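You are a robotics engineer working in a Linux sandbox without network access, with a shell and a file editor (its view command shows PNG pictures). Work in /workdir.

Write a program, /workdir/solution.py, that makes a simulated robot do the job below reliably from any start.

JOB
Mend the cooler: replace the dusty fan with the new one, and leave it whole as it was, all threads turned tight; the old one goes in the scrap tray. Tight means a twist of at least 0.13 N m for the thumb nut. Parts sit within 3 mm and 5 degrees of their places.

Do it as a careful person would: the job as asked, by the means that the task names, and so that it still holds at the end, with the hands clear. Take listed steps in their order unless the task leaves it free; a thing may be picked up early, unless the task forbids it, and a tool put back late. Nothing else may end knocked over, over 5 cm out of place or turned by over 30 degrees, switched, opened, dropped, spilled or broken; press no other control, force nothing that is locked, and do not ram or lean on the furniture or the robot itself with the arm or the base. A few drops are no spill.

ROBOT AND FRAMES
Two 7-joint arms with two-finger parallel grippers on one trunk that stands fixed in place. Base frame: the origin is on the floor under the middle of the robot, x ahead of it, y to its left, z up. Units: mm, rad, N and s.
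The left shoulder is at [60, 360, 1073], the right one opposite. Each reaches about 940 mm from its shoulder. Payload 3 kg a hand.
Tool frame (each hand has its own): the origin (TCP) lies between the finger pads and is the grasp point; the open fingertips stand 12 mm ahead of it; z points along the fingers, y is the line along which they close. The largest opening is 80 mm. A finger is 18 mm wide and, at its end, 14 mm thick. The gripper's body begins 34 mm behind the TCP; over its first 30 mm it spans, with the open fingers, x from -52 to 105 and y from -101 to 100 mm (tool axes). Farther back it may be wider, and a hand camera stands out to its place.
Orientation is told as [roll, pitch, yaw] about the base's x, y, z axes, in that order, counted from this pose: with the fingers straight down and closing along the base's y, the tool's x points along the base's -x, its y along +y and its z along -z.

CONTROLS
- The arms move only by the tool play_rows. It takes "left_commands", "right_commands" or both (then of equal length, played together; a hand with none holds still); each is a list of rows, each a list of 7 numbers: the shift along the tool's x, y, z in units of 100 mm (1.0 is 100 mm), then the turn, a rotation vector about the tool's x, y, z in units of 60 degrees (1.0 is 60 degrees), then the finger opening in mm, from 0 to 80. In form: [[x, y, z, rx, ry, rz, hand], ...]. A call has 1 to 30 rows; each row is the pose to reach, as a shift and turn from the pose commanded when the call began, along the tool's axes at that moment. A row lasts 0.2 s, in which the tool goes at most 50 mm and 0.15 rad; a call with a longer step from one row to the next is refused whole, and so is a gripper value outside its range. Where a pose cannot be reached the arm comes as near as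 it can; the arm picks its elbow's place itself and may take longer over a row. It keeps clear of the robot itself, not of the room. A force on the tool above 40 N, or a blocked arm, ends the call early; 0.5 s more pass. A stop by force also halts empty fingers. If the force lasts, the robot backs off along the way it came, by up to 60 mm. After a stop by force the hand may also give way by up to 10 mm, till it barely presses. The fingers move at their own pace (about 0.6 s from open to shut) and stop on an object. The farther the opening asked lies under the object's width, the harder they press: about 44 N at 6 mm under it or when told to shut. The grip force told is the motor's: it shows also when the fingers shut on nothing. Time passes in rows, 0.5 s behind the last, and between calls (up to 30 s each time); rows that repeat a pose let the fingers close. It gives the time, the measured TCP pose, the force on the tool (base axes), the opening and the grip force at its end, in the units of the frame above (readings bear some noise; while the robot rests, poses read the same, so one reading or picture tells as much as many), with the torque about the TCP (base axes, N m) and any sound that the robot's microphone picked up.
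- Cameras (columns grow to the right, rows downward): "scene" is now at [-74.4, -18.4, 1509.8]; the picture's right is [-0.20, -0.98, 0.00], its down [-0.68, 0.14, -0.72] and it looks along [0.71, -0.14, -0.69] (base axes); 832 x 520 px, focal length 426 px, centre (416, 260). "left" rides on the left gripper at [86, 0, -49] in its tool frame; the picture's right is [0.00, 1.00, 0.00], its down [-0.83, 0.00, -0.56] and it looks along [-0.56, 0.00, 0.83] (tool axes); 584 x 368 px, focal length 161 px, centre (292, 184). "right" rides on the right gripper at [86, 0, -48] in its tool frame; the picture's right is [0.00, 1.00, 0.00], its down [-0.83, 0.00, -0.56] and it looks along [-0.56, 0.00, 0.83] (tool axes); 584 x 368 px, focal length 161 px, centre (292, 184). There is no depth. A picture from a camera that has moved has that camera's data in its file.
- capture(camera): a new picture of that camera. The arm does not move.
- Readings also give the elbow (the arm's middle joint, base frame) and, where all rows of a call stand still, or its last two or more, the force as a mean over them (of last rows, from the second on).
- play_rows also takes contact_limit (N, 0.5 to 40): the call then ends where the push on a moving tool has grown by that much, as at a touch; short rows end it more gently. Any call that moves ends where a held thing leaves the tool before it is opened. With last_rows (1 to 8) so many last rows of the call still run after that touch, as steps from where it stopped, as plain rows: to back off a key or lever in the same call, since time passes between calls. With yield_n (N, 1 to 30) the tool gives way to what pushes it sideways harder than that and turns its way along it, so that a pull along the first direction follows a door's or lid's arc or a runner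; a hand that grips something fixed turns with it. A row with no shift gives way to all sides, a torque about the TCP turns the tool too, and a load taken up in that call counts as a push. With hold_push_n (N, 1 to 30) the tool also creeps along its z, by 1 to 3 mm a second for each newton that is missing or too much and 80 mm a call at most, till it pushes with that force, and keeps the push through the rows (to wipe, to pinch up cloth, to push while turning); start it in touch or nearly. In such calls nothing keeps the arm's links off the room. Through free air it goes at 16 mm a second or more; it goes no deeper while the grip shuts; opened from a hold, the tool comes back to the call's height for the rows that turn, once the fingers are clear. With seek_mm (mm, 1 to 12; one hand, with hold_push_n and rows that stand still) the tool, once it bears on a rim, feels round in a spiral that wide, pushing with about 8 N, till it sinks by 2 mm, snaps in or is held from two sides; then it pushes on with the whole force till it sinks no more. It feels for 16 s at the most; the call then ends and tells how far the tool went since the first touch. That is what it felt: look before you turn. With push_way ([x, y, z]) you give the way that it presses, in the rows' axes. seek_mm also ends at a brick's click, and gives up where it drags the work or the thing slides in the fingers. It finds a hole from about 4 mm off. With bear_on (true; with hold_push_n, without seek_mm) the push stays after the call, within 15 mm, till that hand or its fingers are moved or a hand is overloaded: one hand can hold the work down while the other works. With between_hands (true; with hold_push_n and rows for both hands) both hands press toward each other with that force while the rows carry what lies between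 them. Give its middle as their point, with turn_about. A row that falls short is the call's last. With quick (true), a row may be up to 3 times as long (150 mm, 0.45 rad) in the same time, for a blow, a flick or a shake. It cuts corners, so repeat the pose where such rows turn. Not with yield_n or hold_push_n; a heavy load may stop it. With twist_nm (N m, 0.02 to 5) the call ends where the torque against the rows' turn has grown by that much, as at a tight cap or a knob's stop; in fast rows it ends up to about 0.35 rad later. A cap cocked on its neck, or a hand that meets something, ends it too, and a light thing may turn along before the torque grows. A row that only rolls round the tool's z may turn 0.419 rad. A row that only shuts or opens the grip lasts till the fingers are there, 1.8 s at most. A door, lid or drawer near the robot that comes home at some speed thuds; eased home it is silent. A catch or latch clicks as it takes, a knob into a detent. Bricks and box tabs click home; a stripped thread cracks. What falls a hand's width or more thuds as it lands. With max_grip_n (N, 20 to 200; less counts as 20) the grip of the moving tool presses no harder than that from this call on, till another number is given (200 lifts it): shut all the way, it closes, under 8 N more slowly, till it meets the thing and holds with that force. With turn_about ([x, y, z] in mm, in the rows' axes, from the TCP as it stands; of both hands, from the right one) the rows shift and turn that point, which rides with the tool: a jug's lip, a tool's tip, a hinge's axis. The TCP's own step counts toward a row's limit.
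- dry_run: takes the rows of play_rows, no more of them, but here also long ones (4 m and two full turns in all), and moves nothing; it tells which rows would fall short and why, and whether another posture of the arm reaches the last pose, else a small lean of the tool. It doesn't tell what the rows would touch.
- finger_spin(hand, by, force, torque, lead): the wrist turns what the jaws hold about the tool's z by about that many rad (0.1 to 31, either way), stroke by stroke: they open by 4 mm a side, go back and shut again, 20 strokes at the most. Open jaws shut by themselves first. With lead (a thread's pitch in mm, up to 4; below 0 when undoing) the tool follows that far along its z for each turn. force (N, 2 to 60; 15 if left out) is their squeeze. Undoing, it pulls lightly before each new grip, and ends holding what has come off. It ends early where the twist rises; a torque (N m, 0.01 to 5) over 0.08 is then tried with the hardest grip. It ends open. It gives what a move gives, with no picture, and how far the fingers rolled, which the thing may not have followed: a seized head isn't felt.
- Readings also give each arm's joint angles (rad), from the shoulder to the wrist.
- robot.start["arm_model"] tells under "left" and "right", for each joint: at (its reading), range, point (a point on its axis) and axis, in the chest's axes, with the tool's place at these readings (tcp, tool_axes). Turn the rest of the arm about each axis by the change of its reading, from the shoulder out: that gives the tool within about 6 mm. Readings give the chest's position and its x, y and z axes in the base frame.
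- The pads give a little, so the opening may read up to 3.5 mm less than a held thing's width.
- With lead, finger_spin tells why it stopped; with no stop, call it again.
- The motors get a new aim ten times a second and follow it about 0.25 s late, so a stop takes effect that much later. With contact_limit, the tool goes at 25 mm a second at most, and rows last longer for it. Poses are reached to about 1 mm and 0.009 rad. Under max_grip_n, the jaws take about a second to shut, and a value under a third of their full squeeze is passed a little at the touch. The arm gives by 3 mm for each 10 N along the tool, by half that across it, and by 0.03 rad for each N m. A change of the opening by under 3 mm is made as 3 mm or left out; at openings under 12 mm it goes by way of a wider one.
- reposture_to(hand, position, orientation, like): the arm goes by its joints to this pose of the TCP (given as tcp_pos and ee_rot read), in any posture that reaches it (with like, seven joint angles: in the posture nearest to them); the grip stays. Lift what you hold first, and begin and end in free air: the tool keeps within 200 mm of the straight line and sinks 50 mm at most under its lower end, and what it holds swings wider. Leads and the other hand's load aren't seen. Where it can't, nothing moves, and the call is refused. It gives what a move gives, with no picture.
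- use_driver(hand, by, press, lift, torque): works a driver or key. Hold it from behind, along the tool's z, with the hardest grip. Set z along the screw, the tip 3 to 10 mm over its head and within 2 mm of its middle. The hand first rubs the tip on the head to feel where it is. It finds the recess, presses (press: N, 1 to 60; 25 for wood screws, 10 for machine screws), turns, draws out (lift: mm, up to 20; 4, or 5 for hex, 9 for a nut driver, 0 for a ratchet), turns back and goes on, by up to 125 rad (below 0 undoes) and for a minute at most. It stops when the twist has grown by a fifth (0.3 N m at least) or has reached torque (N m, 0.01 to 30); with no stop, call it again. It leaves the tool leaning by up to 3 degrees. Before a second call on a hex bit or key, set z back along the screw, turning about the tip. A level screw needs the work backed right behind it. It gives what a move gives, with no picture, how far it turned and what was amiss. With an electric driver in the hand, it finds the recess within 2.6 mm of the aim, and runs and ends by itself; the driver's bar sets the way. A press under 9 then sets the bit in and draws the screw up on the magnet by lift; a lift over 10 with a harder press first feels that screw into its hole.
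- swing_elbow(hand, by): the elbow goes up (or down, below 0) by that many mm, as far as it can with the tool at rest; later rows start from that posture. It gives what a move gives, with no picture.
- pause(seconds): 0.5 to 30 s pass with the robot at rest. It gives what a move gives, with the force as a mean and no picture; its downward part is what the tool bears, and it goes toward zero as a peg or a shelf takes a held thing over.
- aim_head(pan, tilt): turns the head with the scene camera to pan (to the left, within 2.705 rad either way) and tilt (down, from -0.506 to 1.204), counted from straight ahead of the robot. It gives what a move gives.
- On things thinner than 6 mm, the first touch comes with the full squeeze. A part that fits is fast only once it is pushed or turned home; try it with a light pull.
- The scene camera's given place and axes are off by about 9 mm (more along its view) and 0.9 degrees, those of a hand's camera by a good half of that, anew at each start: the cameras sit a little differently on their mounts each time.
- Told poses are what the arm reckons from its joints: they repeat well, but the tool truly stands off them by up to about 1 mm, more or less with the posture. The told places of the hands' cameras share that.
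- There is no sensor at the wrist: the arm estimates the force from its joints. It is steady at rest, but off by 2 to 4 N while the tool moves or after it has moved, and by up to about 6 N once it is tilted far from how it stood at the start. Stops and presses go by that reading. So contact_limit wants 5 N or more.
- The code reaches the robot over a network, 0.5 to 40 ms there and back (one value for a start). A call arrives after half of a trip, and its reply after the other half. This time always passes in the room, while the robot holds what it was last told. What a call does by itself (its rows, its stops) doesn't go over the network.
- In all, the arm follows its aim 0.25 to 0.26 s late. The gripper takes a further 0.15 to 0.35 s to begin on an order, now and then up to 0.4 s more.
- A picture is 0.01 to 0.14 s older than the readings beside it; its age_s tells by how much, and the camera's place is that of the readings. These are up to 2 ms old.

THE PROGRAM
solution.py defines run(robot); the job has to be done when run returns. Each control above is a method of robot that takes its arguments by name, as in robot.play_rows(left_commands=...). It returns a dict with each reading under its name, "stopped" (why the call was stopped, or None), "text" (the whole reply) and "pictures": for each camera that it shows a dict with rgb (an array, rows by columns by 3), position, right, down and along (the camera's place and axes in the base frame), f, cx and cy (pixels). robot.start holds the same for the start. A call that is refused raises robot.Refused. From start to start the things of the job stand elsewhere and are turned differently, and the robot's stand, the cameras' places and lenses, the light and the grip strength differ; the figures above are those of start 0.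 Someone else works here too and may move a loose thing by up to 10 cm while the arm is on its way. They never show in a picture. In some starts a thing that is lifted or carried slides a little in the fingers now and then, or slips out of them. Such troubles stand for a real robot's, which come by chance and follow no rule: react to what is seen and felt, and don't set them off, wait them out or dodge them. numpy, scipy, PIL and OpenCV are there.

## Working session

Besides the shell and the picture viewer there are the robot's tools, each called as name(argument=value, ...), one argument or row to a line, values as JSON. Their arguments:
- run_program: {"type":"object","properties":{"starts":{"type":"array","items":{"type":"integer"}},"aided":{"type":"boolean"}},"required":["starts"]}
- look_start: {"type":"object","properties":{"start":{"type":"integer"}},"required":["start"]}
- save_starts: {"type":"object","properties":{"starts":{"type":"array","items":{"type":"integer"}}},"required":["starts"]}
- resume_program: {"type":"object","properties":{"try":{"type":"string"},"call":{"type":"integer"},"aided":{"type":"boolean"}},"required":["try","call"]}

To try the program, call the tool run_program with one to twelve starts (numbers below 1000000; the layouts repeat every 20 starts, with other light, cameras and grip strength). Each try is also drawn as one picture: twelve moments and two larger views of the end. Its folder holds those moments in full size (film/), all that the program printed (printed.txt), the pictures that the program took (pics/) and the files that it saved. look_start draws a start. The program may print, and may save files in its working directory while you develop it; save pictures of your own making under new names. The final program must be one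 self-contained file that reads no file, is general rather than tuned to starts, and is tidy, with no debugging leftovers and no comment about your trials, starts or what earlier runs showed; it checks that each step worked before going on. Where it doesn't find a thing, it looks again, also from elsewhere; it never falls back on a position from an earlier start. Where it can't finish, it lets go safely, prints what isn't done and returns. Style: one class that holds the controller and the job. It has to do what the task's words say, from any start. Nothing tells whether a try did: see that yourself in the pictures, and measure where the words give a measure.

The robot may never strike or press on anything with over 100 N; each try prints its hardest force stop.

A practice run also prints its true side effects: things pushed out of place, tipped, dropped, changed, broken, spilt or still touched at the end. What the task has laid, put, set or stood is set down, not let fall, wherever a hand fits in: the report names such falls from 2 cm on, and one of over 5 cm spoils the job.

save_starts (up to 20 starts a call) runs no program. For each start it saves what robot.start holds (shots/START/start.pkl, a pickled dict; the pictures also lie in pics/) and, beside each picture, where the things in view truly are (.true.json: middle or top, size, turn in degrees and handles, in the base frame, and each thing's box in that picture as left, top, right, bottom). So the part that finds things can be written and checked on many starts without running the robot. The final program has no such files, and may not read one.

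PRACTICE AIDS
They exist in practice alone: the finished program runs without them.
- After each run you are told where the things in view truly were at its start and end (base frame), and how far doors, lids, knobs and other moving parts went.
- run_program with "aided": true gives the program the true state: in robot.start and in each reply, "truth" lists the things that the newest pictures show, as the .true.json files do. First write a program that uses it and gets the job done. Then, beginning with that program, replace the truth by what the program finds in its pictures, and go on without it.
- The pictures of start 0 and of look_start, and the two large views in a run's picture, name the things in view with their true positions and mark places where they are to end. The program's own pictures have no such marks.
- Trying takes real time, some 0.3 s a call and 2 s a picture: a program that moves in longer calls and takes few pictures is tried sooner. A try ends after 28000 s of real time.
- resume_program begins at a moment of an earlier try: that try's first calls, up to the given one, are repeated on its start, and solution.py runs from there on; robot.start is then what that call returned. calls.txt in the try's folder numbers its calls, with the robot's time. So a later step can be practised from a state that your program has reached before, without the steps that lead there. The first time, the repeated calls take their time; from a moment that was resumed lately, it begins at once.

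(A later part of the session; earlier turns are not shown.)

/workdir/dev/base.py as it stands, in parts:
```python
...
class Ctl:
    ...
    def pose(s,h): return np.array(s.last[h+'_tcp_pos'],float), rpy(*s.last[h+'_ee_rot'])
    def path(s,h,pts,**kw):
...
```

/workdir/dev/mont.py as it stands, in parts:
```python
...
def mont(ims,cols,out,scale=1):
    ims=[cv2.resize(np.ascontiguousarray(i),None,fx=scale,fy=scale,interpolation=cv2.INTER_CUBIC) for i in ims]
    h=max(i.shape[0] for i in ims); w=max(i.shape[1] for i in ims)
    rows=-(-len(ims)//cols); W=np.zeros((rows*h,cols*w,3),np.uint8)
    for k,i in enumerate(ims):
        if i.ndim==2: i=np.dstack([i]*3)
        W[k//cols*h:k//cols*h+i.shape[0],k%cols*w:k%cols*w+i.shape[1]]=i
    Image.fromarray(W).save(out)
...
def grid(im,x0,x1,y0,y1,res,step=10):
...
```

View /workdir/v/a.png

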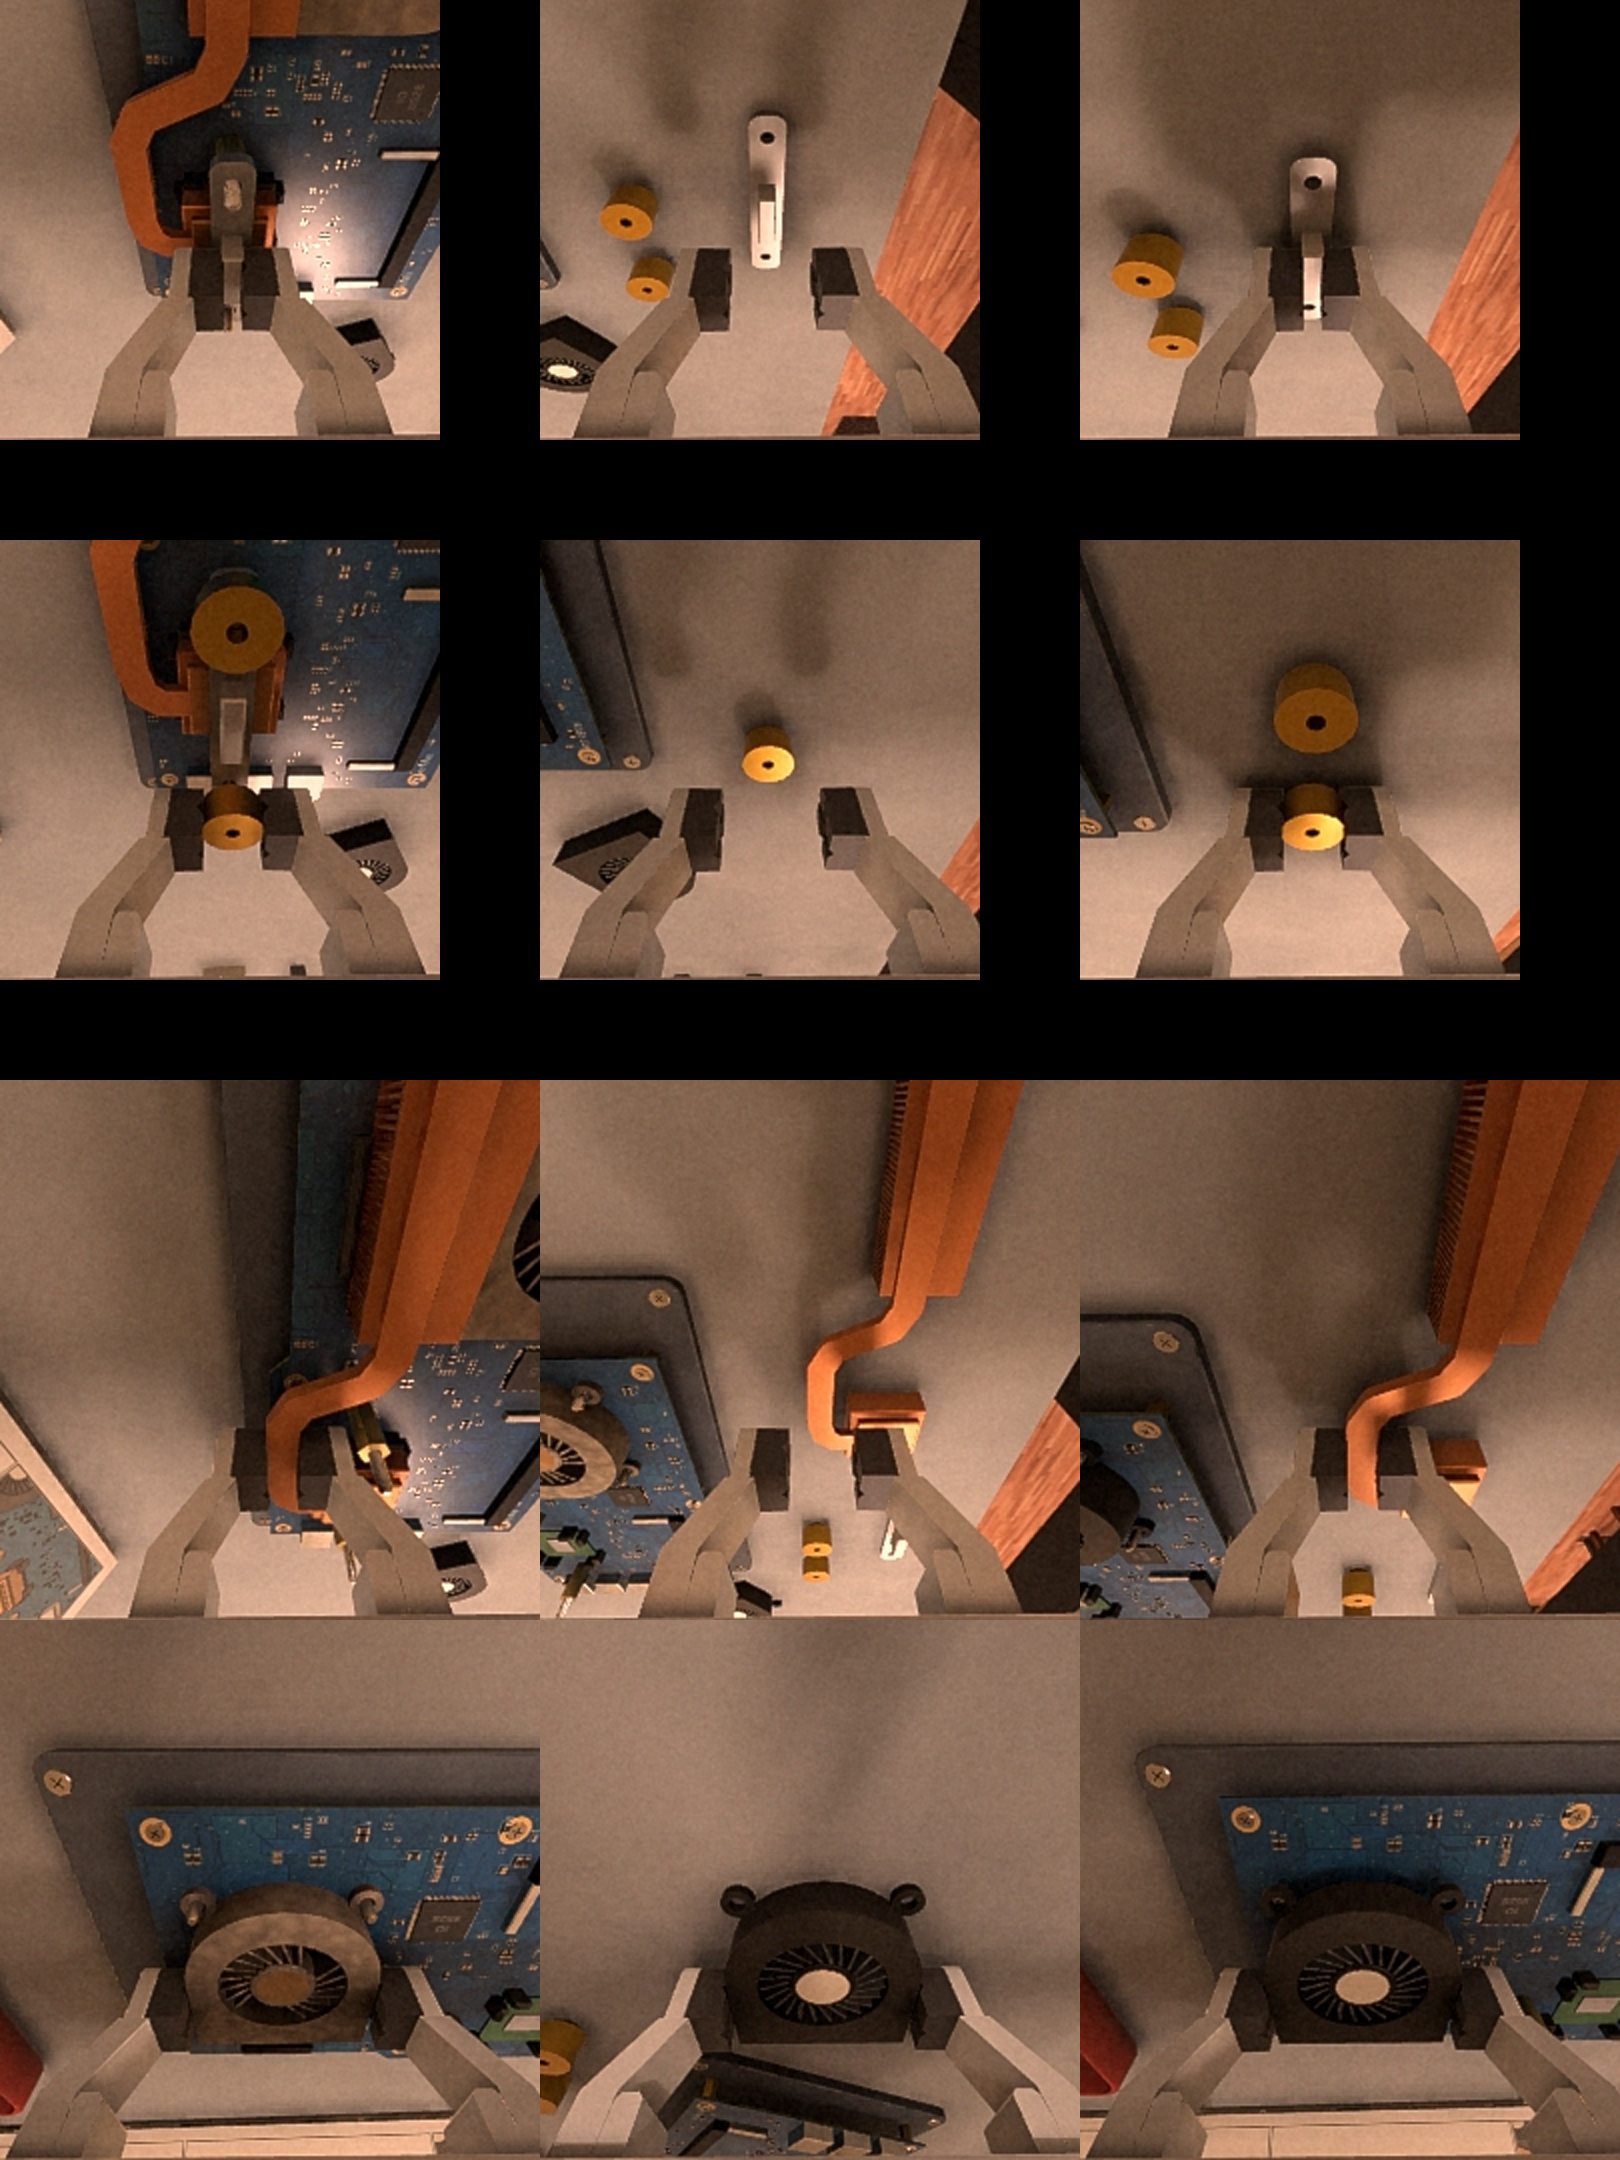

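```bash
cd /workdir; cat > dev/vis.py <<'E'
import numpy as np, cv2
from scipy.optimize import least_squares
from scipy.spatial.transform import Rotation as Rot
inv=np.linalg.inv
def frame(p=(0,0,0),w=(0,0,0)):
    T=np.eye(4); T[:3,:3]=Rot.from_rotvec(w).as_matrix(); T[:3,3]=p; return T
def flat(x,y,z,yaw=0.): return frame((x,y,z),(0,0,yaw))
def apply(T,P): return np.asarray(P,float)@T[:3,:3].T+T[:3,3]
BRIGHT,DARK=(.33,.33,.33),(-.33,-.33,-.33)
YELLOW,COPPER,BLUE,RED=(.4,.5,-.9),(.9,0,-.9),(-1,0,1),(1,-.5,-.5)
def outline(corners,z,tint,wall=0.,gap=2.):
    """Edge points along a line that runs anticlockwise round a face: x,y,z, outward normal, wall, tint."""
    C=np.array(corners,float); rows=[]
    for a,b in zip(C,C[1:]):
        L=np.linalg.norm(b-a); t=(b-a)/L; n=max(1,round(L/gap))
        rows+=[[*(a+(b-a)*(k+.5)/n),z,t[1],-t[0],wall,*tint] for k in range(n)]
    return np.array(rows)
def ring(x,y,r,z,tint,wall=0.,n=24,arc=(0,360)):
    a=np.radians(arc[0]+(np.arange(n)+.5)/n*(arc[1]-arc[0]))
    return np.array([[x+r*np.cos(t),y+r*np.sin(t),z,np.cos(t),np.sin(t),wall,*tint] for t in a])
def box(x0,x1,y0,y1,z,tint,wall=0.,gap=2.): return outline([(x0,y0),(x1,y0),(x1,y1),(x0,y1),(x0,y0)],z,tint,wall,gap)
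def shifted(S,p):
    S=S.copy(); S[:,:3]+=p; return S
def project(view,P):
    Q=apply(inv(view['cam']),P); return Q[...,:2]/np.maximum(Q[...,2:],1)*view['f']+view['c']
def mkview(p,mount=np.zeros(6)):
    T=np.eye(4); T[:3,:3]=Rot.from_matrix(np.array([p['right'],p['down'],p['along']]).T).as_matrix(); T[:3,3]=p['position']
    v=dict(rgb=p['rgb'].astype('f4'),told=T,cam=T@frame(mount[:3],mount[3:]),f=p['f'],c=np.array([p['cx']-.5,p['cy']-.5]))
    v['free']=np.ones(p['rgb'].shape[:2],'u1')
    if p.get('tcp') is not None:
        tool=np.eye(4); tool[:3,3],tool[:3,:3]=p['tcp']; v['tool']=tool; w=p.get('width',80)/2
        hulls=[[(x,y,z) for x in(-30,22) for y in(-104,104) for z in(-33,-45)]]
        for s in(-1,1):
            hulls.append([(x,s*(w+y),z) for x in(-10,10) for y in(.5,16) for z in(-12,13)])
            hulls.append([(x,s*(w+y),z) for x in(-12,13) for y,z in((5,-5),(19,-5),(12,-45),(46,-45))])
        for h in hulls: cv2.fillConvexPoly(v['free'],cv2.convexHull(project(v,apply(tool,h)).round().astype('i4')),0)
    return v
def sample(im,uv,mode=cv2.INTER_LINEAR):
    uv=np.asarray(uv,'f4'); out=cv2.remap(im,uv.reshape(len(uv),-1,2),None,mode); return out.reshape(uv.shape[:-1]+im.shape[2:])
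RAW=True; K=12; THR=.12
def measure(view,S,pose,reach):
    P=S[:,:3].copy(); N=np.c_[S[:,3:5],np.zeros(len(S))]
    eye=apply(inv(pose),view['cam'][:3,3])
    P[:,2]-=S[:,5]*(((eye-P)*N).sum(1)>0)
    uv=project(view,apply(pose,P)); t=project(view,apply(pose,P+np.cross((0,0,1),N)*.1))-uv
    t/=np.linalg.norm(t,axis=1,keepdims=True)+1e-12; n=t[:,::-1]*(1,-1)
    n*=np.sign(((project(view,apply(pose,P+N*.1))-uv)*n).sum(1))[:,None]
    seen=sample(view['free'],uv[:,None]+n[:,None]*np.array([-2,0,2])[:,None],cv2.INTER_NEAREST).all(1)
    s=np.arange(-reach-1.5,reach+1.6,.25)
    c=sample(view['rgb'],uv[:,None,None]+n[:,None,None]*s[:,None,None]+t[:,None,None]*np.array([-.7,.7])[:,None],cv2.INTER_CUBIC).mean(2).clip(0)
    tone=(np.log(c+K)*S[:,None,6:9]).sum(2); step=tone[:,:-8]-tone[:,8:]; s=s[4:-4]
    k=(step*(1-.4*(s/reach)**2))[:,2:-2].argmax(1)+2; i=np.arange(len(S)); size=step[i,k]
    if RAW:
        d=c[:,:-8]-c[:,8:]; step=(d*d[i,k][:,None]).sum(2)
    for _ in range(3): k=np.clip(k+np.sign(step[i,k+1]-step[i,k-1]).astype(int)*(np.maximum(step[i,k+1],step[i,k-1])>step[i,k]),1,len(s)-2)
    a,b,e=step[i,k-1],step[i,k],step[i,k+1]; off=s[k]+.25*np.clip(.5*(a-e)/np.minimum(a-2*b+e,-1e-9),-1,1)
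    ok=seen&(size>THR)
    return dict(P=P[ok],uv=(uv+n*off[:,None])[ok],n=n[ok],w=np.minimum(1,size[ok]/.4),seen=seen,ok=ok,off=off)
def misfit(view,m,pose): return ((project(view,apply(pose,m['P']))-m['uv'])*m['n']).sum(1)*m['w']
def solve(fun,sigma,scale):
    """Robust Gauss-Newton with a prior of the given spread on each unknown."""
    sigma=np.array(sigma,float); x=np.zeros(len(sigma))
    for it in range(6):
        r=fun(x*sigma); J=np.stack([(fun((x+e*1e-3)*sigma)-r)/1e-3 for e in np.eye(len(x))],1)
        w=1/(1+(r/scale)**2)/.5**2
        x-=np.linalg.solve((J.T*w)@J+np.eye(len(x)),(J.T*w)@r+x)
    return x*sigma
PLANAR=(10,10,1e-3,1e-5,1e-5,.3)
def fit(view,S,pose,sigma=PLANAR,reaches=(5,3,2,1.5)):
    for reach in reaches:
        m=measure(view,S,pose,reach)
        if len(m['P'])<6: return pose,0.
        x=solve(lambda x:misfit(view,m,pose@frame(x[:3],x[3:])),sigma,reach/4); pose=pose@frame(x[:3],x[3:])
    m=measure(view,S,pose,2)
    return pose,(m['ok']&(np.abs(m['off'])<.8)).sum()/max(m['seen'].sum(),len(S)/3)
def overlay(view,S,pose,zoom=5,pad=12,reach=2):
    m=measure(view,S,pose,reach); P=S[:,:3].copy(); N=np.c_[S[:,3:5],np.zeros(len(S))]; eye=apply(inv(pose),view['cam'][:3,3]); P[:,2]-=S[:,5]*(((eye-P)*N).sum(1)>0)
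    uv=project(view,apply(pose,P)); lo=np.clip(uv.min(0)-pad,0,[570,355]).astype(int); hi=np.clip(uv.max(0)+pad,lo+5,[584,368]).astype(int)
    im=(view['rgb']/255)**.7*255*(.75+.25*view['free'][...,None]); im=cv2.resize(im[lo[1]:hi[1],lo[0]:hi[0]].astype('u1'),None,fx=zoom,fy=zoom,interpolation=cv2.INTER_CUBIC)
    for q,ok,seen,off in zip(uv,m['ok'],m['seen'],m['off']):
        cv2.circle(im,tuple(((q-lo+.5)*zoom-.5).round().astype(int).tolist()),1,(0,255,0) if ok and abs(off)<.8 else (255,0,255) if seen else (0,0,255),-1)
    return im
E
cat > dev/cal0.py <<'E'
import sys; sys.path.insert(0,'dev')
import pickle,json
from vis import *; from mont import mont
import ba
NUT=np.vstack([ring(0,0,9,13,YELLOW,13,n=28),ring(0,0,2,13,DARK,n=12)])
PADS=np.vstack([ring(x-540,y+78,3.8,14,BRIGHT,n=14) for x,y in((460,-26),(460,-116),(460,-202),(562,-120),(564,-26))])
BOARD=np.vstack([PADS,shifted(NUT[NUT[:,5]==0],(0,30,34)),shifted(NUT[NUT[:,5]==0],(0,-30,34)),ring(0,30,9,47,YELLOW,13),ring(0,-30,9,47,YELLOW,13),ring(-37.7,-94,18,26,DARK,n=36)])
def calibrate(P,S,pose,mount=np.zeros(6),reaches=(9,6,4,3,2,2),zs=5):
    for reach in reaches:
        V=[mkview(p,mount) for p in P]; M=[measure(v,S,pose,reach) for v in V]
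        def f(x):
            d=frame(x[:3],x[3:6]); B=pose@flat(*x[6:])
            return np.concatenate([misfit(dict(v,cam=v['cam']@d),m,B) for v,m in zip(V,M)])
        x=solve(f,[5,5,5,.01,.01,.01,5,5,zs,.02],reach/4); mount=mount+x[:6]; pose=pose@flat(*x[6:])
    V=[mkview(p,mount) for p in P]; M=[measure(v,S,pose,2) for v in V]
    return mount,pose,V,[((m['ok']&(abs(m['off'])<.8)).sum()/m['seen'].sum()).round(2) for m in M]
def load(s):
    if s==1:
        A=pickle.load(open('runs/002_start1/shots.pkl','rb')); return A[7:18],flat(540,-78,740)
    A=pickle.load(open(f'runs/014_start{s}/shots.pkl','rb')); P=[a for a in A if a['tag']=='cal']
    t=P[0]['truth']; t=t if isinstance(t,list) else t['things']; c=[x['centre'] for x in t if x['name']=='clamp bar'][0]
    return P,flat(c[0],c[1],740)
if __name__=='__main__':
    np.set_printoptions(suppress=True,linewidth=200); R={}
    for s in(1,0,2,3,6,9,10,13,14):
        P,B=load(s); m,pose,V,q=calibrate(P,BOARD,B); R[s]=(m,pose)
        print(s,m[:3].round(1),m[3:].round(4),(pose[:3,3]-B[:3,3]).round(2),round(pose[1,0],4),np.array(q))
        if s==3: mont([overlay(v,BOARD,pose,3) for v in V],3,'v/a.png')
    pickle.dump(R,open('dev/cal.pkl','wb'))
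E
time python dev/cal0.py
```

```text
1 [-3.7  1.1 -3.4] [-0.0014  0.0044  0.0076] [0.57 0.19 0.77] 0.0064 [0.74 0.8  0.53 0.61 0.51 0.54 0.62 0.62 0.63 0.68 0.72]
0 [ -5.1   5.2 -12.7] [-0.0051 -0.006  -0.0016] [ 0.08  1.01 -0.64] 0.0199 [0.68 0.6  0.66 0.64 0.6  0.75]
2 [ 3.9 -1.5 -3. ] [ 0.0064 -0.0026  0.009 ] [0.87 0.67 0.22] 0.0109 [0.66 0.62 0.64 0.63 0.56 0.74]
3 [2.6 2.3 9.2] [ 0.0048 -0.0257  0.0332] [ 1.83 -0.54  0.32] -0.0197 [0.61 0.56 0.61 0.6  0.56 0.58]
6 [-0.7 -1.   2.7] [ 0.0013  0.0017 -0.0214] [-0.38  1.27  0.75] 0.0163 [0.7  0.56 0.3  0.58 0.58 0.75]
9 [ 4.9  5.4 -3.3] [-0.0008  0.009  -0.0149] [-0.29  1.46  0.3 ] 0.0227 [0.71 0.6  0.61 0.64 0.64 0.76]
10 [-1.9 -1.5 -3.6] [-0.0002  0.001   0.0061] [0.28 0.89 1.22] 0.008 [0.7  0.61 0.63 0.6  0.69 0.76]
13 [-3.2 -2.5 -3.5] [ 0.0043  0.0008 -0.0093] [-0.95  1.33  0.6 ] 0.008 [0.6  0.55 0.56 0.59 0.65 0.78]
14 [-0.6  0.1 -0.4] [-0.0004  0.0064  0.0032] [ 0.15  1.19 -0.04] 0.019 [0.7  0.52 0.6  0.36 0.62 0.58]
real	0m3.130s
user	0m3.002s
sys	0m0.221s
```

View /workdir/v/a.png

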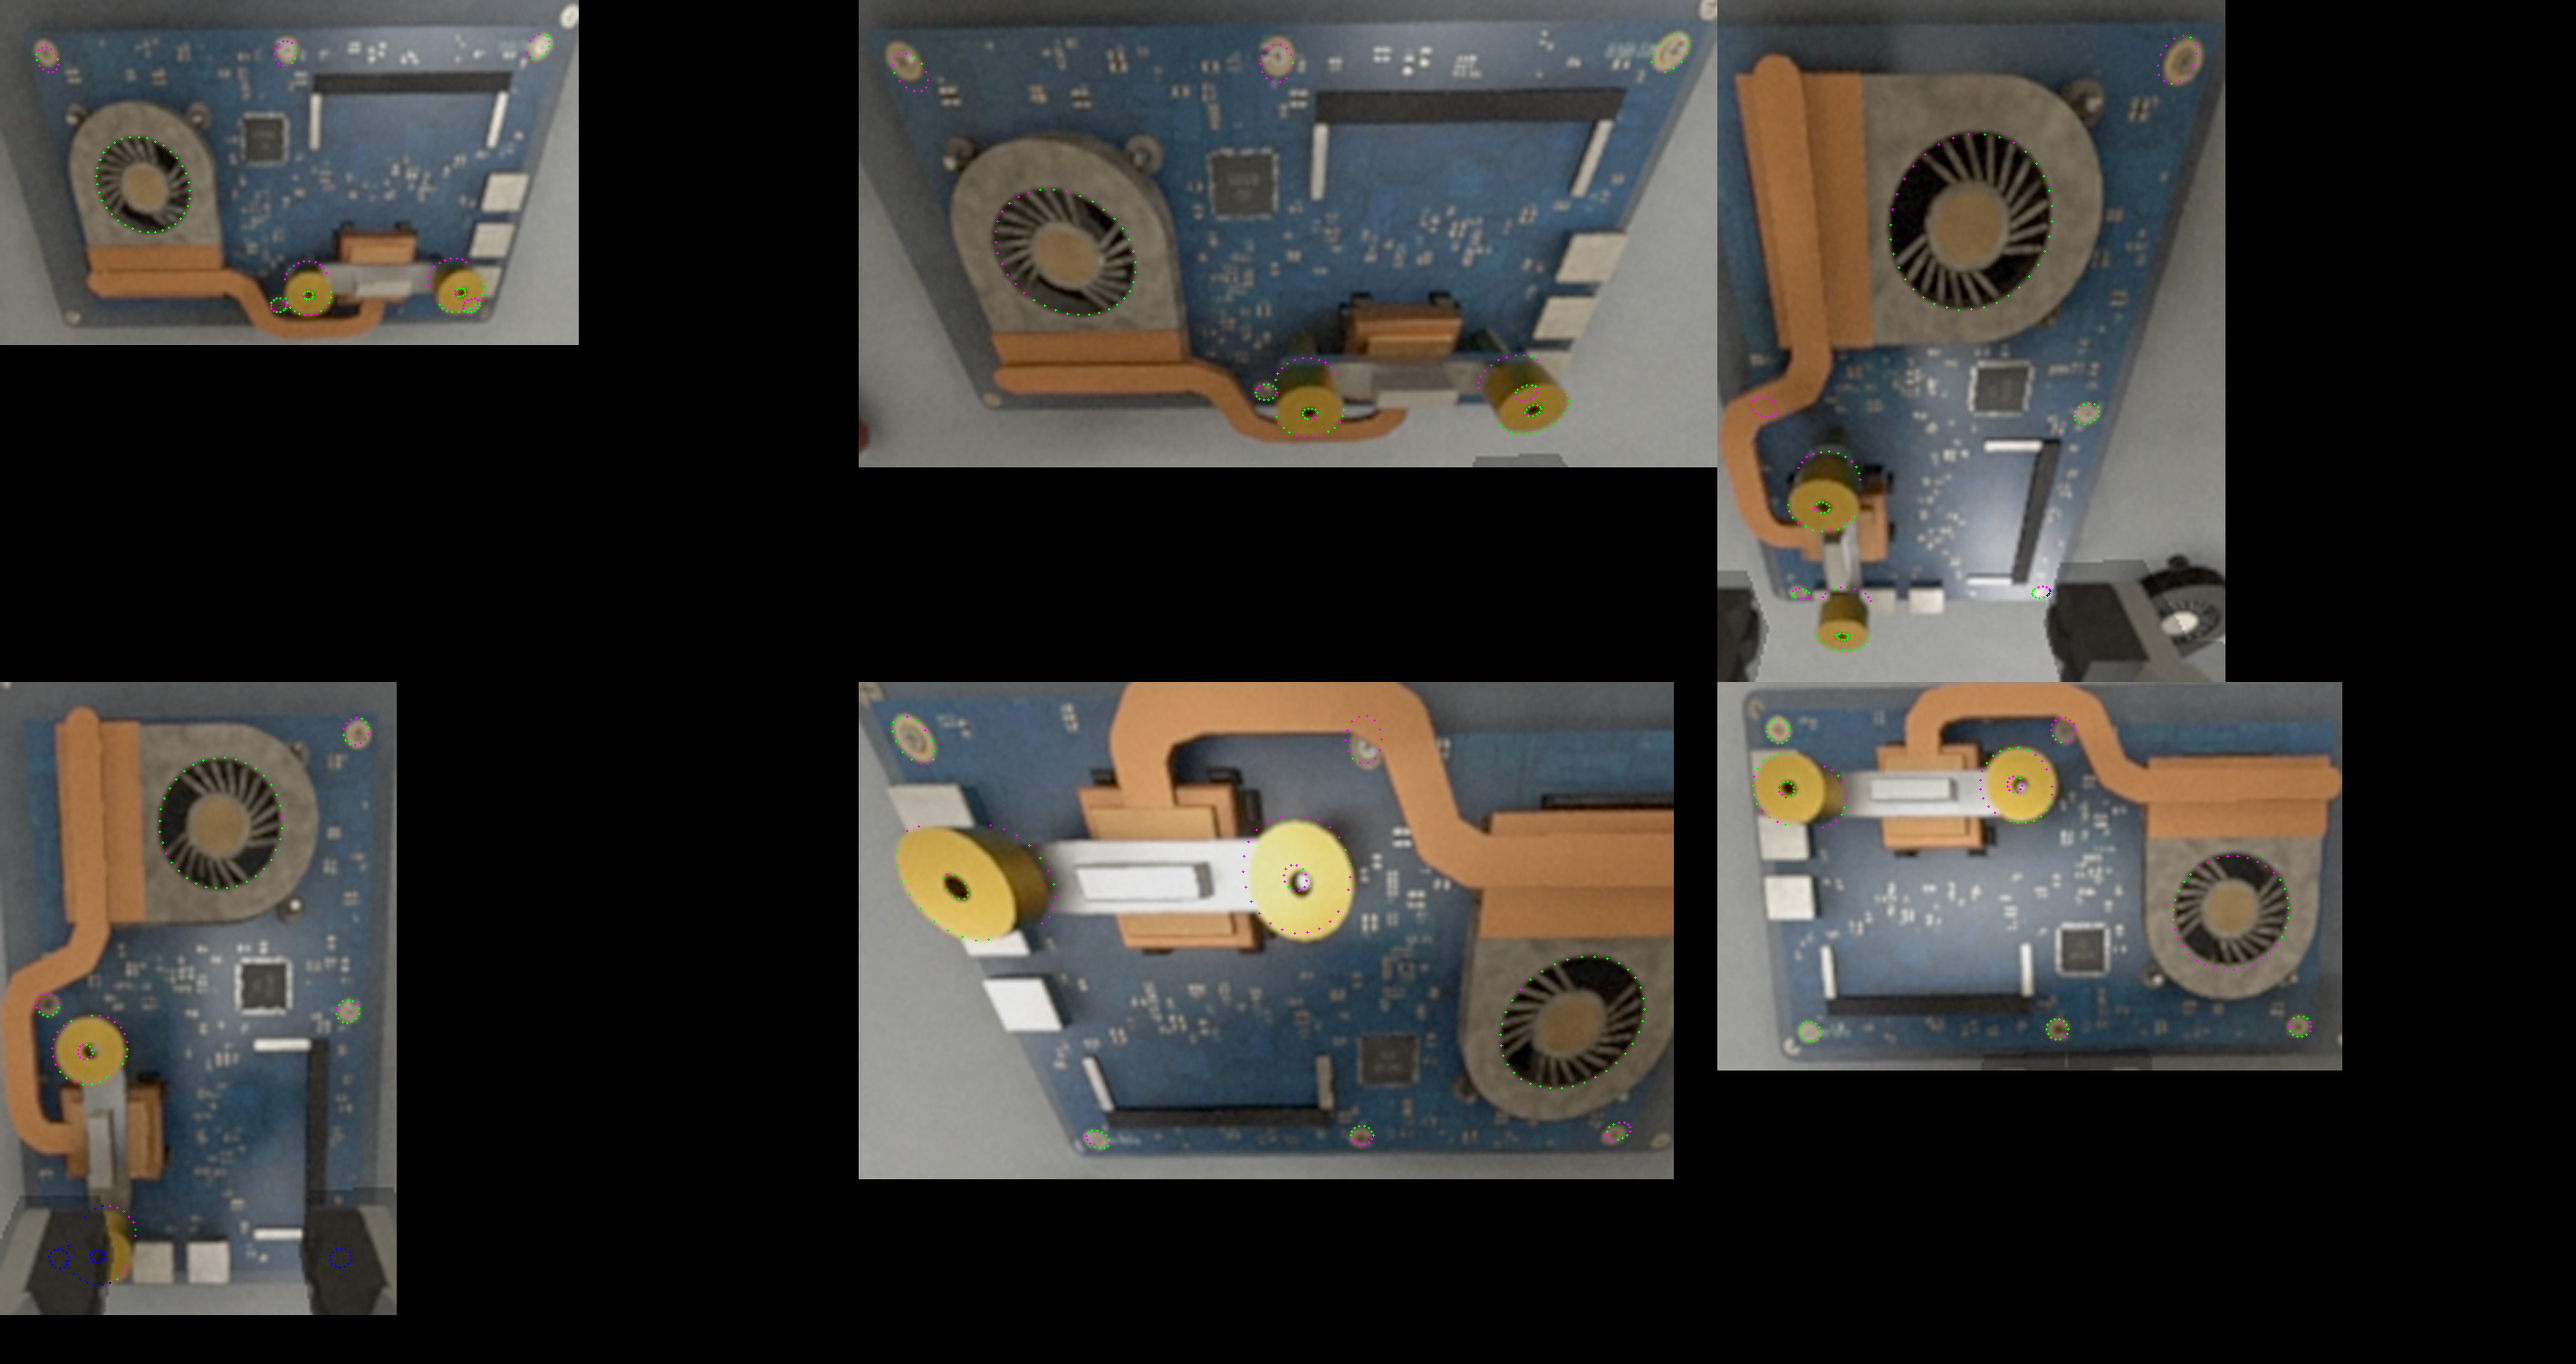

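```bash
cd /workdir; cat >> dev/vis.py <<'E'
def plan_view(view,centre,z,half,res):
    """The picture redrawn on a level plane: rows along x, columns along y."""
    a=np.arange(-half,half+1)*res
    uv=project(view,np.stack(np.broadcast_arrays(centre[0]+a[:,None],centre[1]+a,z),-1))
    return sample(view['rgb'],uv),sample(view['free'],uv,cv2.INTER_NEAREST)
def search(view,S,centre,span,yaws,res=1.,count=3):
    """Likely level poses of a shape within span of centre, best first."""
    r=int(np.abs(np.hypot(S[:,0],S[:,1])).max()/res)+3; half=int(span/res); layers=[]
    for key in np.unique(S[:,[2,6,7,8]],axis=0):
        im,free=plan_view(view,centre,centre[2]+key[0],half+r,res)
        tone=cv2.GaussianBlur(np.log(im+K)@key[1:].astype('f4'),(0,0),1)
        g=-np.dstack(np.gradient(tone)); g*=cv2.erode(free,np.ones((7,7)))[...,None]/(np.linalg.norm(g,axis=2,keepdims=True)+.04)
        layers.append((S[(S[:,[2,6,7,8]]==key).all(1)],np.fft.rfft2(g,axes=(0,1))))
    n=2*(half+r)+1; scores=[]
    for yaw in yaws:
        R=flat(0,0,0,yaw)[:2,:2]; total=0
        for E,G in layers:
            T=np.zeros((n,n,2),'f4'); ij=np.round(E[:,:2]@R.T/res).astype(int); np.add.at(T,(ij[:,0],ij[:,1]),E[:,3:5]@R.T)
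            total=total+(G*np.fft.rfft2(T,axes=(0,1)).conj()).sum(2)
        scores.append(np.fft.irfft2(total,(n,n))[r:-r,r:-r]/len(S))
    scores=np.array(scores); best=scores.max(0); out=[]
    for _ in range(count):
        i,j=np.unravel_index(best.argmax(),best.shape)
        out.append((flat(centre[0]+(i-half)*res,centre[1]+(j-half)*res,centre[2],yaws[scores[:,i,j].argmax()]),best[i,j]))
        k=int(6/res); best[max(0,i-k):i+k+1,max(0,j-k):j+k+1]=-1
    return out
E
cat > dev/cal0.py <<'E'
import sys; sys.path.insert(0,'dev')
import pickle,json
from vis import *; from mont import mont
def feats(g):
    return [ring(*g[i][:4],t,n=n) for i,(t,n) in enumerate([(BRIGHT,14)]*5+[(DARK,12)]*2+[(YELLOW,28)]*2+[(DARK,36),(BRIGHT,20)])]
G0=np.array([[x-540,y+78,3.8,14] for x,y in((460,-26),(460,-116),(460,-202),(562,-120),(564,-26))]+[[0,30,2,47],[0,-30,2,47],[0,30,9,47],[0,-30,9,47],[-37.7,-94,18,26],[-37.7,-94,7.7,26]],float)
def calibrate(P,S,pose,zs=5):
    V=[mkview(p) for p in P]; M=[]; mount=np.zeros(6)
    for v in V:
        c=[fit(v,S,B,(5,5,8,.02,.02,.05),(4,3,2)) for dz in(-8,0,8) for B,_ in search(v,S,pose[:3,3]+(0,0,dz),18,[0.],count=1)]
        B,q=max(c,key=lambda c:c[1]); M.append(measure(v,S,B,2))
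    for it in range(4):
        def f(x):
            d=frame(x[:3],x[3:6]); B=pose@flat(*x[6:])
            return np.concatenate([misfit(dict(v,cam=v['cam']@d),m,B) for v,m in zip(V,M)])
        x=solve(f,[5,5,8,.02,.02,.02,5,5,zs,.02],(3,1,.5,.5)[it]); mount=mount+x[:6]; pose=pose@flat(*x[6:])
        V=[mkview(p,mount) for p in P]; M=[measure(v,S,pose,(4,3,2,2)[it]) for v in V]
    return mount,pose,V,[((m['ok']&(abs(m['off'])<.8)).sum()/m['seen'].sum()).round(2) for m in M]
def load(s):
    if s==1:
        A=pickle.load(open('runs/002_start1/shots.pkl','rb')); return A[7:18],flat(540,-78,740)
    A=pickle.load(open(f'runs/014_start{s}/shots.pkl','rb')); P=[a for a in A if a['tag']=='cal']
    t=P[0]['truth']; t=t if isinstance(t,list) else t['things']; c=[x['centre'] for x in t if x['name']=='clamp bar'][0]
    return P,flat(c[0],c[1],740)
if __name__=='__main__':
  np.set_printoptions(suppress=True,linewidth=200); R={}; G=G0.copy()
  for rnd in range(3):
    S=np.vstack(feats(G)); VV=[]
    for s in(1,0,2,3,6,9,10,13,14):
        P,B=load(s); m,pose,V,q=calibrate(P,S,B); R[s]=(m,pose); VV+=[(v,pose) for v in V]
        print(s,m[:3].round(1),m[3:].round(4),(pose[:3,3]-B[:3,3]).round(2),round(pose[1,0],4),np.array(q))
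    for i,F in enumerate(feats(G)):
        M=[measure(v,F,B,2.5) for v,B in VV]
        def f(x):
            out=[]
            for (v,B),m in zip(VV,M):
                P=m['P'].copy(); P[:,:2]+=x[:2]+(P[:,:2]-G[i,:2])/G[i,2]*x[2]; P[:,2]+=x[3]; out.append(misfit(v,dict(m,P=P),B))
            return np.concatenate(out)
        x=solve(f,[2,2,1,2],.5); G[i]+=x; print(' ',G[i].round(2),np.median(abs(f(x))).round(2))
  pickle.dump(R,open('dev/cal.pkl','wb'))
E
time python dev/cal0.py | sed -n '1,20p;41,60p'
```

```text
1 [-3.8  1.3 -3.4] [-0.0016  0.0054  0.0071] [0.54 0.15 0.92] 0.0059 [0.78 0.77 0.5  0.56 0.47 0.52 0.56 0.63 0.59 0.67 0.8 ]
0 [ -5.9   5.2 -12.8] [-0.006  -0.0016 -0.0015] [-0.2   0.83 -0.63] 0.0169 [0.69 0.6  0.57 0.66 0.58 0.76]
2 [ 3.1 -1.4 -2.7] [0.007  0.0009 0.0111] [ 0.65  0.33 -0.06] 0.0042 [0.72 0.63 0.61 0.66 0.65 0.74]
3 [1.1 1.8 8.9] [ 0.0012 -0.0169  0.0315] [ 1.48 -0.67  0.48] -0.02 [0.65 0.5  0.58 0.55 0.57 0.64]
6 [-1.  -1.1  2.8] [ 0.0004  0.0035 -0.0208] [-0.47  1.2   0.65] 0.0157 [0.68 0.6  0.39 0.59 0.57 0.7 ]
9 [ 4.3  5.4 -3.2] [-0.0013  0.0115 -0.0131] [-0.39  1.28  0.28] 0.0189 [0.71 0.58 0.56 0.57 0.61 0.66]
10 [-2.3 -1.6 -3.2] [-0.0003  0.0038  0.0045] [0.11 0.82 0.89] 0.0089 [0.69 0.59 0.58 0.58 0.6  0.72]
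13 [-3.6 -2.2 -3.1] [ 0.0058  0.0032 -0.0096] [-1.16  1.22  0.16] 0.0075 [0.64 0.62 0.62 0.64 0.62 0.78]
14 [-0.4  0.3  0.4] [0.0025 0.0041 0.0101] [ 0.22  0.83 -0.88] 0.0088 [0.7  0.5  0.55 0.35 0.68 0.58]
  [-80.03  52.35   3.71  13.79] 0.29
  [-80.43 -37.82   3.74  13.79] 0.28
  [ -80.71 -123.85    3.69   13.67] 0.3
  [ 21.65 -42.04   3.65  14.02] 0.37
  [24.02 51.79  3.71 14.03] 0.32
  [-0.02 30.1   1.86 47.22] 0.23
  [ -0.21 -30.02   1.91  47.23] 0.32
  [-0.02 29.91  9.27 46.66] 0.43
  [ -0.15 -30.15   9.21  46.88] 0.48
  [-36.6  -93.98  18.18  25.75] 0.29
  [-36.65 -93.83   9.17  25.11] 0.37
1 [-4.1  1.7 -3.5] [0.0007 0.0071 0.0059] [ 0.38 -0.05  1.07] 0.0045 [0.92 0.92 0.72 0.89 0.78 0.71 0.85 0.82 0.83 0.88 0.88]
0 [ -5.3   5.9 -13. ] [-0.0023 -0.0046  0.0002] [-0.19  0.75 -0.28] 0.0145 [0.85 0.84 0.82 0.87 0.83 0.94]
2 [ 3.4 -1.2 -3. ] [ 0.0075 -0.0004  0.0125] [0.72 0.37 0.27] 0.0039 [0.87 0.85 0.86 0.91 0.86 0.93]
3 [1.8 2.3 8.9] [ 0.0041 -0.0209  0.0336] [ 1.49 -0.8   0.62] -0.0232 [0.8  0.73 0.82 0.72 0.76 0.69]
6 [-0.7 -0.7  2.5] [ 0.0026  0.0019 -0.0195] [-0.39  1.16  0.93] 0.0145 [0.84 0.8  0.34 0.87 0.83 0.91]
9 [ 4.4  5.6 -3.1] [ 0.0009  0.0112 -0.0116] [-0.32  1.2   0.21] 0.0181 [0.88 0.86 0.81 0.89 0.85 0.89]
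10 [-2.  -1.2 -3.3] [0.0021 0.0024 0.0053] [0.08 0.79 0.92] 0.0082 [0.88 0.82 0.85 0.82 0.83 0.88]
13 [-3.2 -1.8 -3.5] [ 0.0077  0.0016 -0.0086] [-1.17  1.21  0.57] 0.0071 [0.83 0.83 0.82 0.91 0.84 0.96]
14 [-0.5  0.3  0.4] [0.0035 0.0041 0.0136] [ 0.46  0.81 -1.05] 0.006 [0.87 0.74 0.78 0.32 0.86 0.83]
  [-80.07  52.46   3.71  13.76] 0.25
  [-80.46 -37.81   3.77  13.72] 0.26
  [ -80.75 -123.81    3.73   13.76] 0.24
  [ 21.66 -42.01   3.62  13.82] 0.34
  [24.19 52.01  3.72 13.71] 0.34
  [-0.   30.14  1.85 47.16] 0.22
  [ -0.22 -30.02   1.87  47.27] 0.29
  [-0.04 29.95  9.37 46.45] 0.46
  [ -0.22 -30.21   9.31  46.87] 0.49
  [-36.59 -93.97  18.22  25.78] 0.21
  [-36.51 -93.88   9.32  25.02] 0.3
real	1m14.165s
user	1m11.937s
sys	0m7.096s
```

```bash
cd /workdir; cat > /tmp/t.py <<'E'
import sys; sys.path.insert(0,'dev')
from cal0 import *
np.set_printoptions(suppress=True,linewidth=200)
G=np.array([[-80.07,52.46,3.71,13.76],[-80.46,-37.81,3.77,13.72],[-80.75,-123.81,3.73,13.76],[21.66,-42.01,3.62,13.82],[24.19,52.01,3.72,13.71],[0,30.14,1.85,47.16],[-.22,-30.02,1.87,47.27],[0,29.95,9.37,46.45],[-.22,-30.21,9.31,46.87],[-36.59,-93.97,18.22,25.78],[-36.51,-93.88,9.32,25.02]])
S=np.vstack(feats(G)); R=pickle.load(open('dev/cal.pkl','rb'))
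for s in(3,6,14,9):
    P,B=load(s); m,pose=R[s]
    for p in P:
        v=mkview(p,m); B2,q=fit(v,S,pose,(5,5,5,.03,.03,.03)); D=inv(pose)@B2
        told=inv(v['tool'])@v['told']
        print(s,p.get('age_s'),round(q,2),apply(D,(-30,-40,30)).round(2)-(-30,-40,30),Rot.from_matrix(D[:3,:3]).as_rotvec().round(4),told[:3,3].round(1),Rot.from_matrix(told[:3,:3]).as_rotvec().round(3))
print(p.keys(),p['position'],p['right'])
E
python /tmp/t.py
```

```text
3 0.109 0.9 [-0.09  0.57  0.77] [-0.0026 -0.0032 -0.0013] [ 85.8  -0.2 -49.5] [-0.467 -0.468  1.521]
3 0.125 0.85 [-0.51 -0.19  0.63] [-0.0037 -0.0032 -0.0018] [ 86.1  -0.  -49. ] [-0.468 -0.469  1.521]
3 0.138 0.85 [ 0.25 -0.21 -0.03] [ 0.0024 -0.0016 -0.0028] [ 86.1   0.1 -49.1] [-0.468 -0.469  1.521]
3 0.124 0.93 [-0.31  0.27 -0.51] [-0.0004 -0.0116  0.0057] [ 86.1   0.  -48.9] [-0.468 -0.468  1.52 ]
3 0.117 0.87 [-0.35  0.05 -0.05] [ 0.0034 -0.0015 -0.0036] [ 85.8   0.1 -49.4] [-0.468 -0.467  1.522]
3 0.11 0.94 [ 0.36 -0.65 -0.6 ] [0.0137 0.0015 0.0032] [ 86.3   0.2 -49.4] [-0.468 -0.467  1.521]
6 0.108 0.86 [0.06 0.38 0.04] [-0.006  -0.0077 -0.001 ] [ 85.7   0.4 -49.3] [-0.467 -0.467  1.519]
6 0.104 0.83 [-0.07  0.22  0.65] [-0.0062 -0.0022 -0.0016] [ 85.9   0.6 -49.1] [-0.466 -0.467  1.52 ]
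6 0.108 0.86 [-0.4  -1.31 -0.45] [ 0.0008 -0.0033 -0.0007] [ 85.8  -0.3 -49.4] [-0.469 -0.465  1.519]
6 0.097 0.9 [-0.08 -0.32 -0.63] [0.0005 0.0019 0.0004] [ 86.1  -0.2 -49.2] [-0.468 -0.467  1.519]
6 0.094 0.85 [-0.09  0.04 -0.2 ] [ 0.0039  0.0027 -0.0008] [ 86.1  -0.4 -49.2] [-0.47  -0.467  1.519]
6 0.099 0.92 [-0.1   0.16 -0.26] [0.002  0.0054 0.0001] [ 86.4  -0.6 -49.4] [-0.468 -0.468  1.517]
14 0.128 0.87 [ 0.09 -0.24  0.36] [ 0.0019 -0.0023  0.0006] [ 86.4   0.2 -49. ] [-0.469 -0.468  1.519]
14 0.12 0.84 [-0.27  0.16  0.79] [ 0.0047 -0.0016  0.0019] [ 86.3   0.1 -49.4] [-0.468 -0.466  1.518]
14 0.109 0.8 [-0.12  0.21 -0.21] [-0.001   0.0036 -0.001 ] [ 85.9  -0.  -49.2] [-0.469 -0.466  1.519]
14 0.134 0.95 [ 0.11 -1.43  0.02] [-0.0027  0.0056  0.0024] [ 86.1   0.  -49.1] [-0.468 -0.468  1.517]
14 0.133 0.88 [ 0.14  0.16 -0.2 ] [-0.004  -0.0007  0.0011] [ 85.8  -0.  -48.9] [-0.468 -0.468  1.517]
14 0.125 0.93 [-0.36  0.38 -0.48] [-0.0044 -0.0038  0.0028] [ 85.7  -0.1 -49.2] [-0.467 -0.47   1.517]
9 0.052 0.9 [ 0.03 -0.17  0.3 ] [ 0.0024 -0.0056  0.0009] [ 86.4   0.3 -49.6] [-0.469 -0.469  1.52 ]
9 0.044 0.84 [-0.05  0.01  0.12] [ 0.0018 -0.0023  0.0011] [ 86.3   0.2 -49.3] [-0.47  -0.467  1.519]
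9 0.027 0.83 [-0.09 -0.08  0.02] [-0.0015  0.0003  0.0009] [ 85.7   0.3 -49.1] [-0.468 -0.47   1.519]
9 0.044 0.89 [ 0.01  0.02 -0.36] [-0.0031  0.0067 -0.0001] [ 85.8   0.2 -49.4] [-0.467 -0.47   1.518]
9 0.051 0.88 [-0.06 -0.08 -0.17] [ 0.0015 -0.0029 -0.0005] [ 85.9   0.3 -49.2] [-0.465 -0.468  1.52 ]
9 0.028 0.87 [-0.06  0.41 -0.11] [-0.006  -0.0052 -0.0003] [ 85.9  -0.5 -49.4] [-0.466 -0.468  1.519]
dict_keys(['position', 'right', 'down', 'along', 'f', 'cx', 'cy', 'age_s', 'rgb', 'tag', 'cam', 'tcp', 'truth', 'width']) [ 576.  -119.9  911.7] [ 0.0001 -1.     -0.0029]
```

```bash
cd /workdir; cat > /tmp/t.py <<'E'
import sys; sys.path.insert(0,'dev')
from cal0 import *
R=pickle.load(open('dev/cal.pkl','rb'))
def th(p,n):
    t=p['truth']; t=t if isinstance(t,list) else t['things']; return [x for x in t if x['name']==n][0]
def plan(v,T,z,x0,x1,y0,y1,res=.12):
    X,Yy=np.meshgrid(np.arange(x1,x0,-res),np.arange(y1,y0,-res),indexing='ij')
    im=sample(v['rgb'],project(v,apply(T,np.stack([X,Yy,0*X+z],-1))),cv2.INTER_CUBIC)
    from mont import grid
    return grid((255*(im.clip(0,255)/255)**.5).astype('u1'),x0,x1,y0,y1,res)
ims=[]
A=pickle.load(open('runs/014_start9/shots.pkl','rb'))
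for tag,z in(('cal',12),('fan100',12),('fan35',12),('fan35',3),('grip',12),('grip',3)):
    p=[a for a in A if a['tag']==tag][-1 if tag=='cal' else 0]; f=th(p,'new fan'); print(f,p['age_s'])
    ims.append(plan(mkview(p,R[9][0]),flat(*f['centre'][:2],740,np.radians(f['yaw']+90)),z,-38,38,-36,36))
mont(ims,3,'v/a.png')
E
python /tmp/t.py
```

```text
{'name': 'new fan', 'centre': [566.0, 160.0, 746.0], 'size': [54.0, 58.0, 12.0], 'yaw': 110.0, 'tilt': 0, 'foot_top_z': [740.0, 752.0]} 0.028
{'name': 'new fan', 'centre': [566.0, 160.0, 746.0], 'size': [54.0, 58.0, 12.0], 'yaw': 110.0, 'tilt': 0, 'foot_top_z': [740.0, 752.0]} 0.036
{'name': 'new fan', 'centre': [566.0, 160.0, 746.0], 'size': [54.0, 58.0, 12.0], 'yaw': 110.0, 'tilt': 0, 'foot_top_z': [740.0, 752.0]} 0.038
{'name': 'new fan', 'centre': [566.0, 160.0, 746.0], 'size': [54.0, 58.0, 12.0], 'yaw': 110.0, 'tilt': 0, 'foot_top_z': [740.0, 752.0]} 0.038
{'name': 'new fan', 'centre': [566.0, 160.0, 746.0], 'size': [54.0, 58.0, 12.0], 'yaw': 110.0, 'tilt': 0, 'foot_top_z': [740.0, 752.0]} 0.033
{'name': 'new fan', 'centre': [566.0, 160.0, 746.0], 'size': [54.0, 58.0, 12.0], 'yaw': 110.0, 'tilt': 0, 'foot_top_z': [740.0, 752.0]} 0.033
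```

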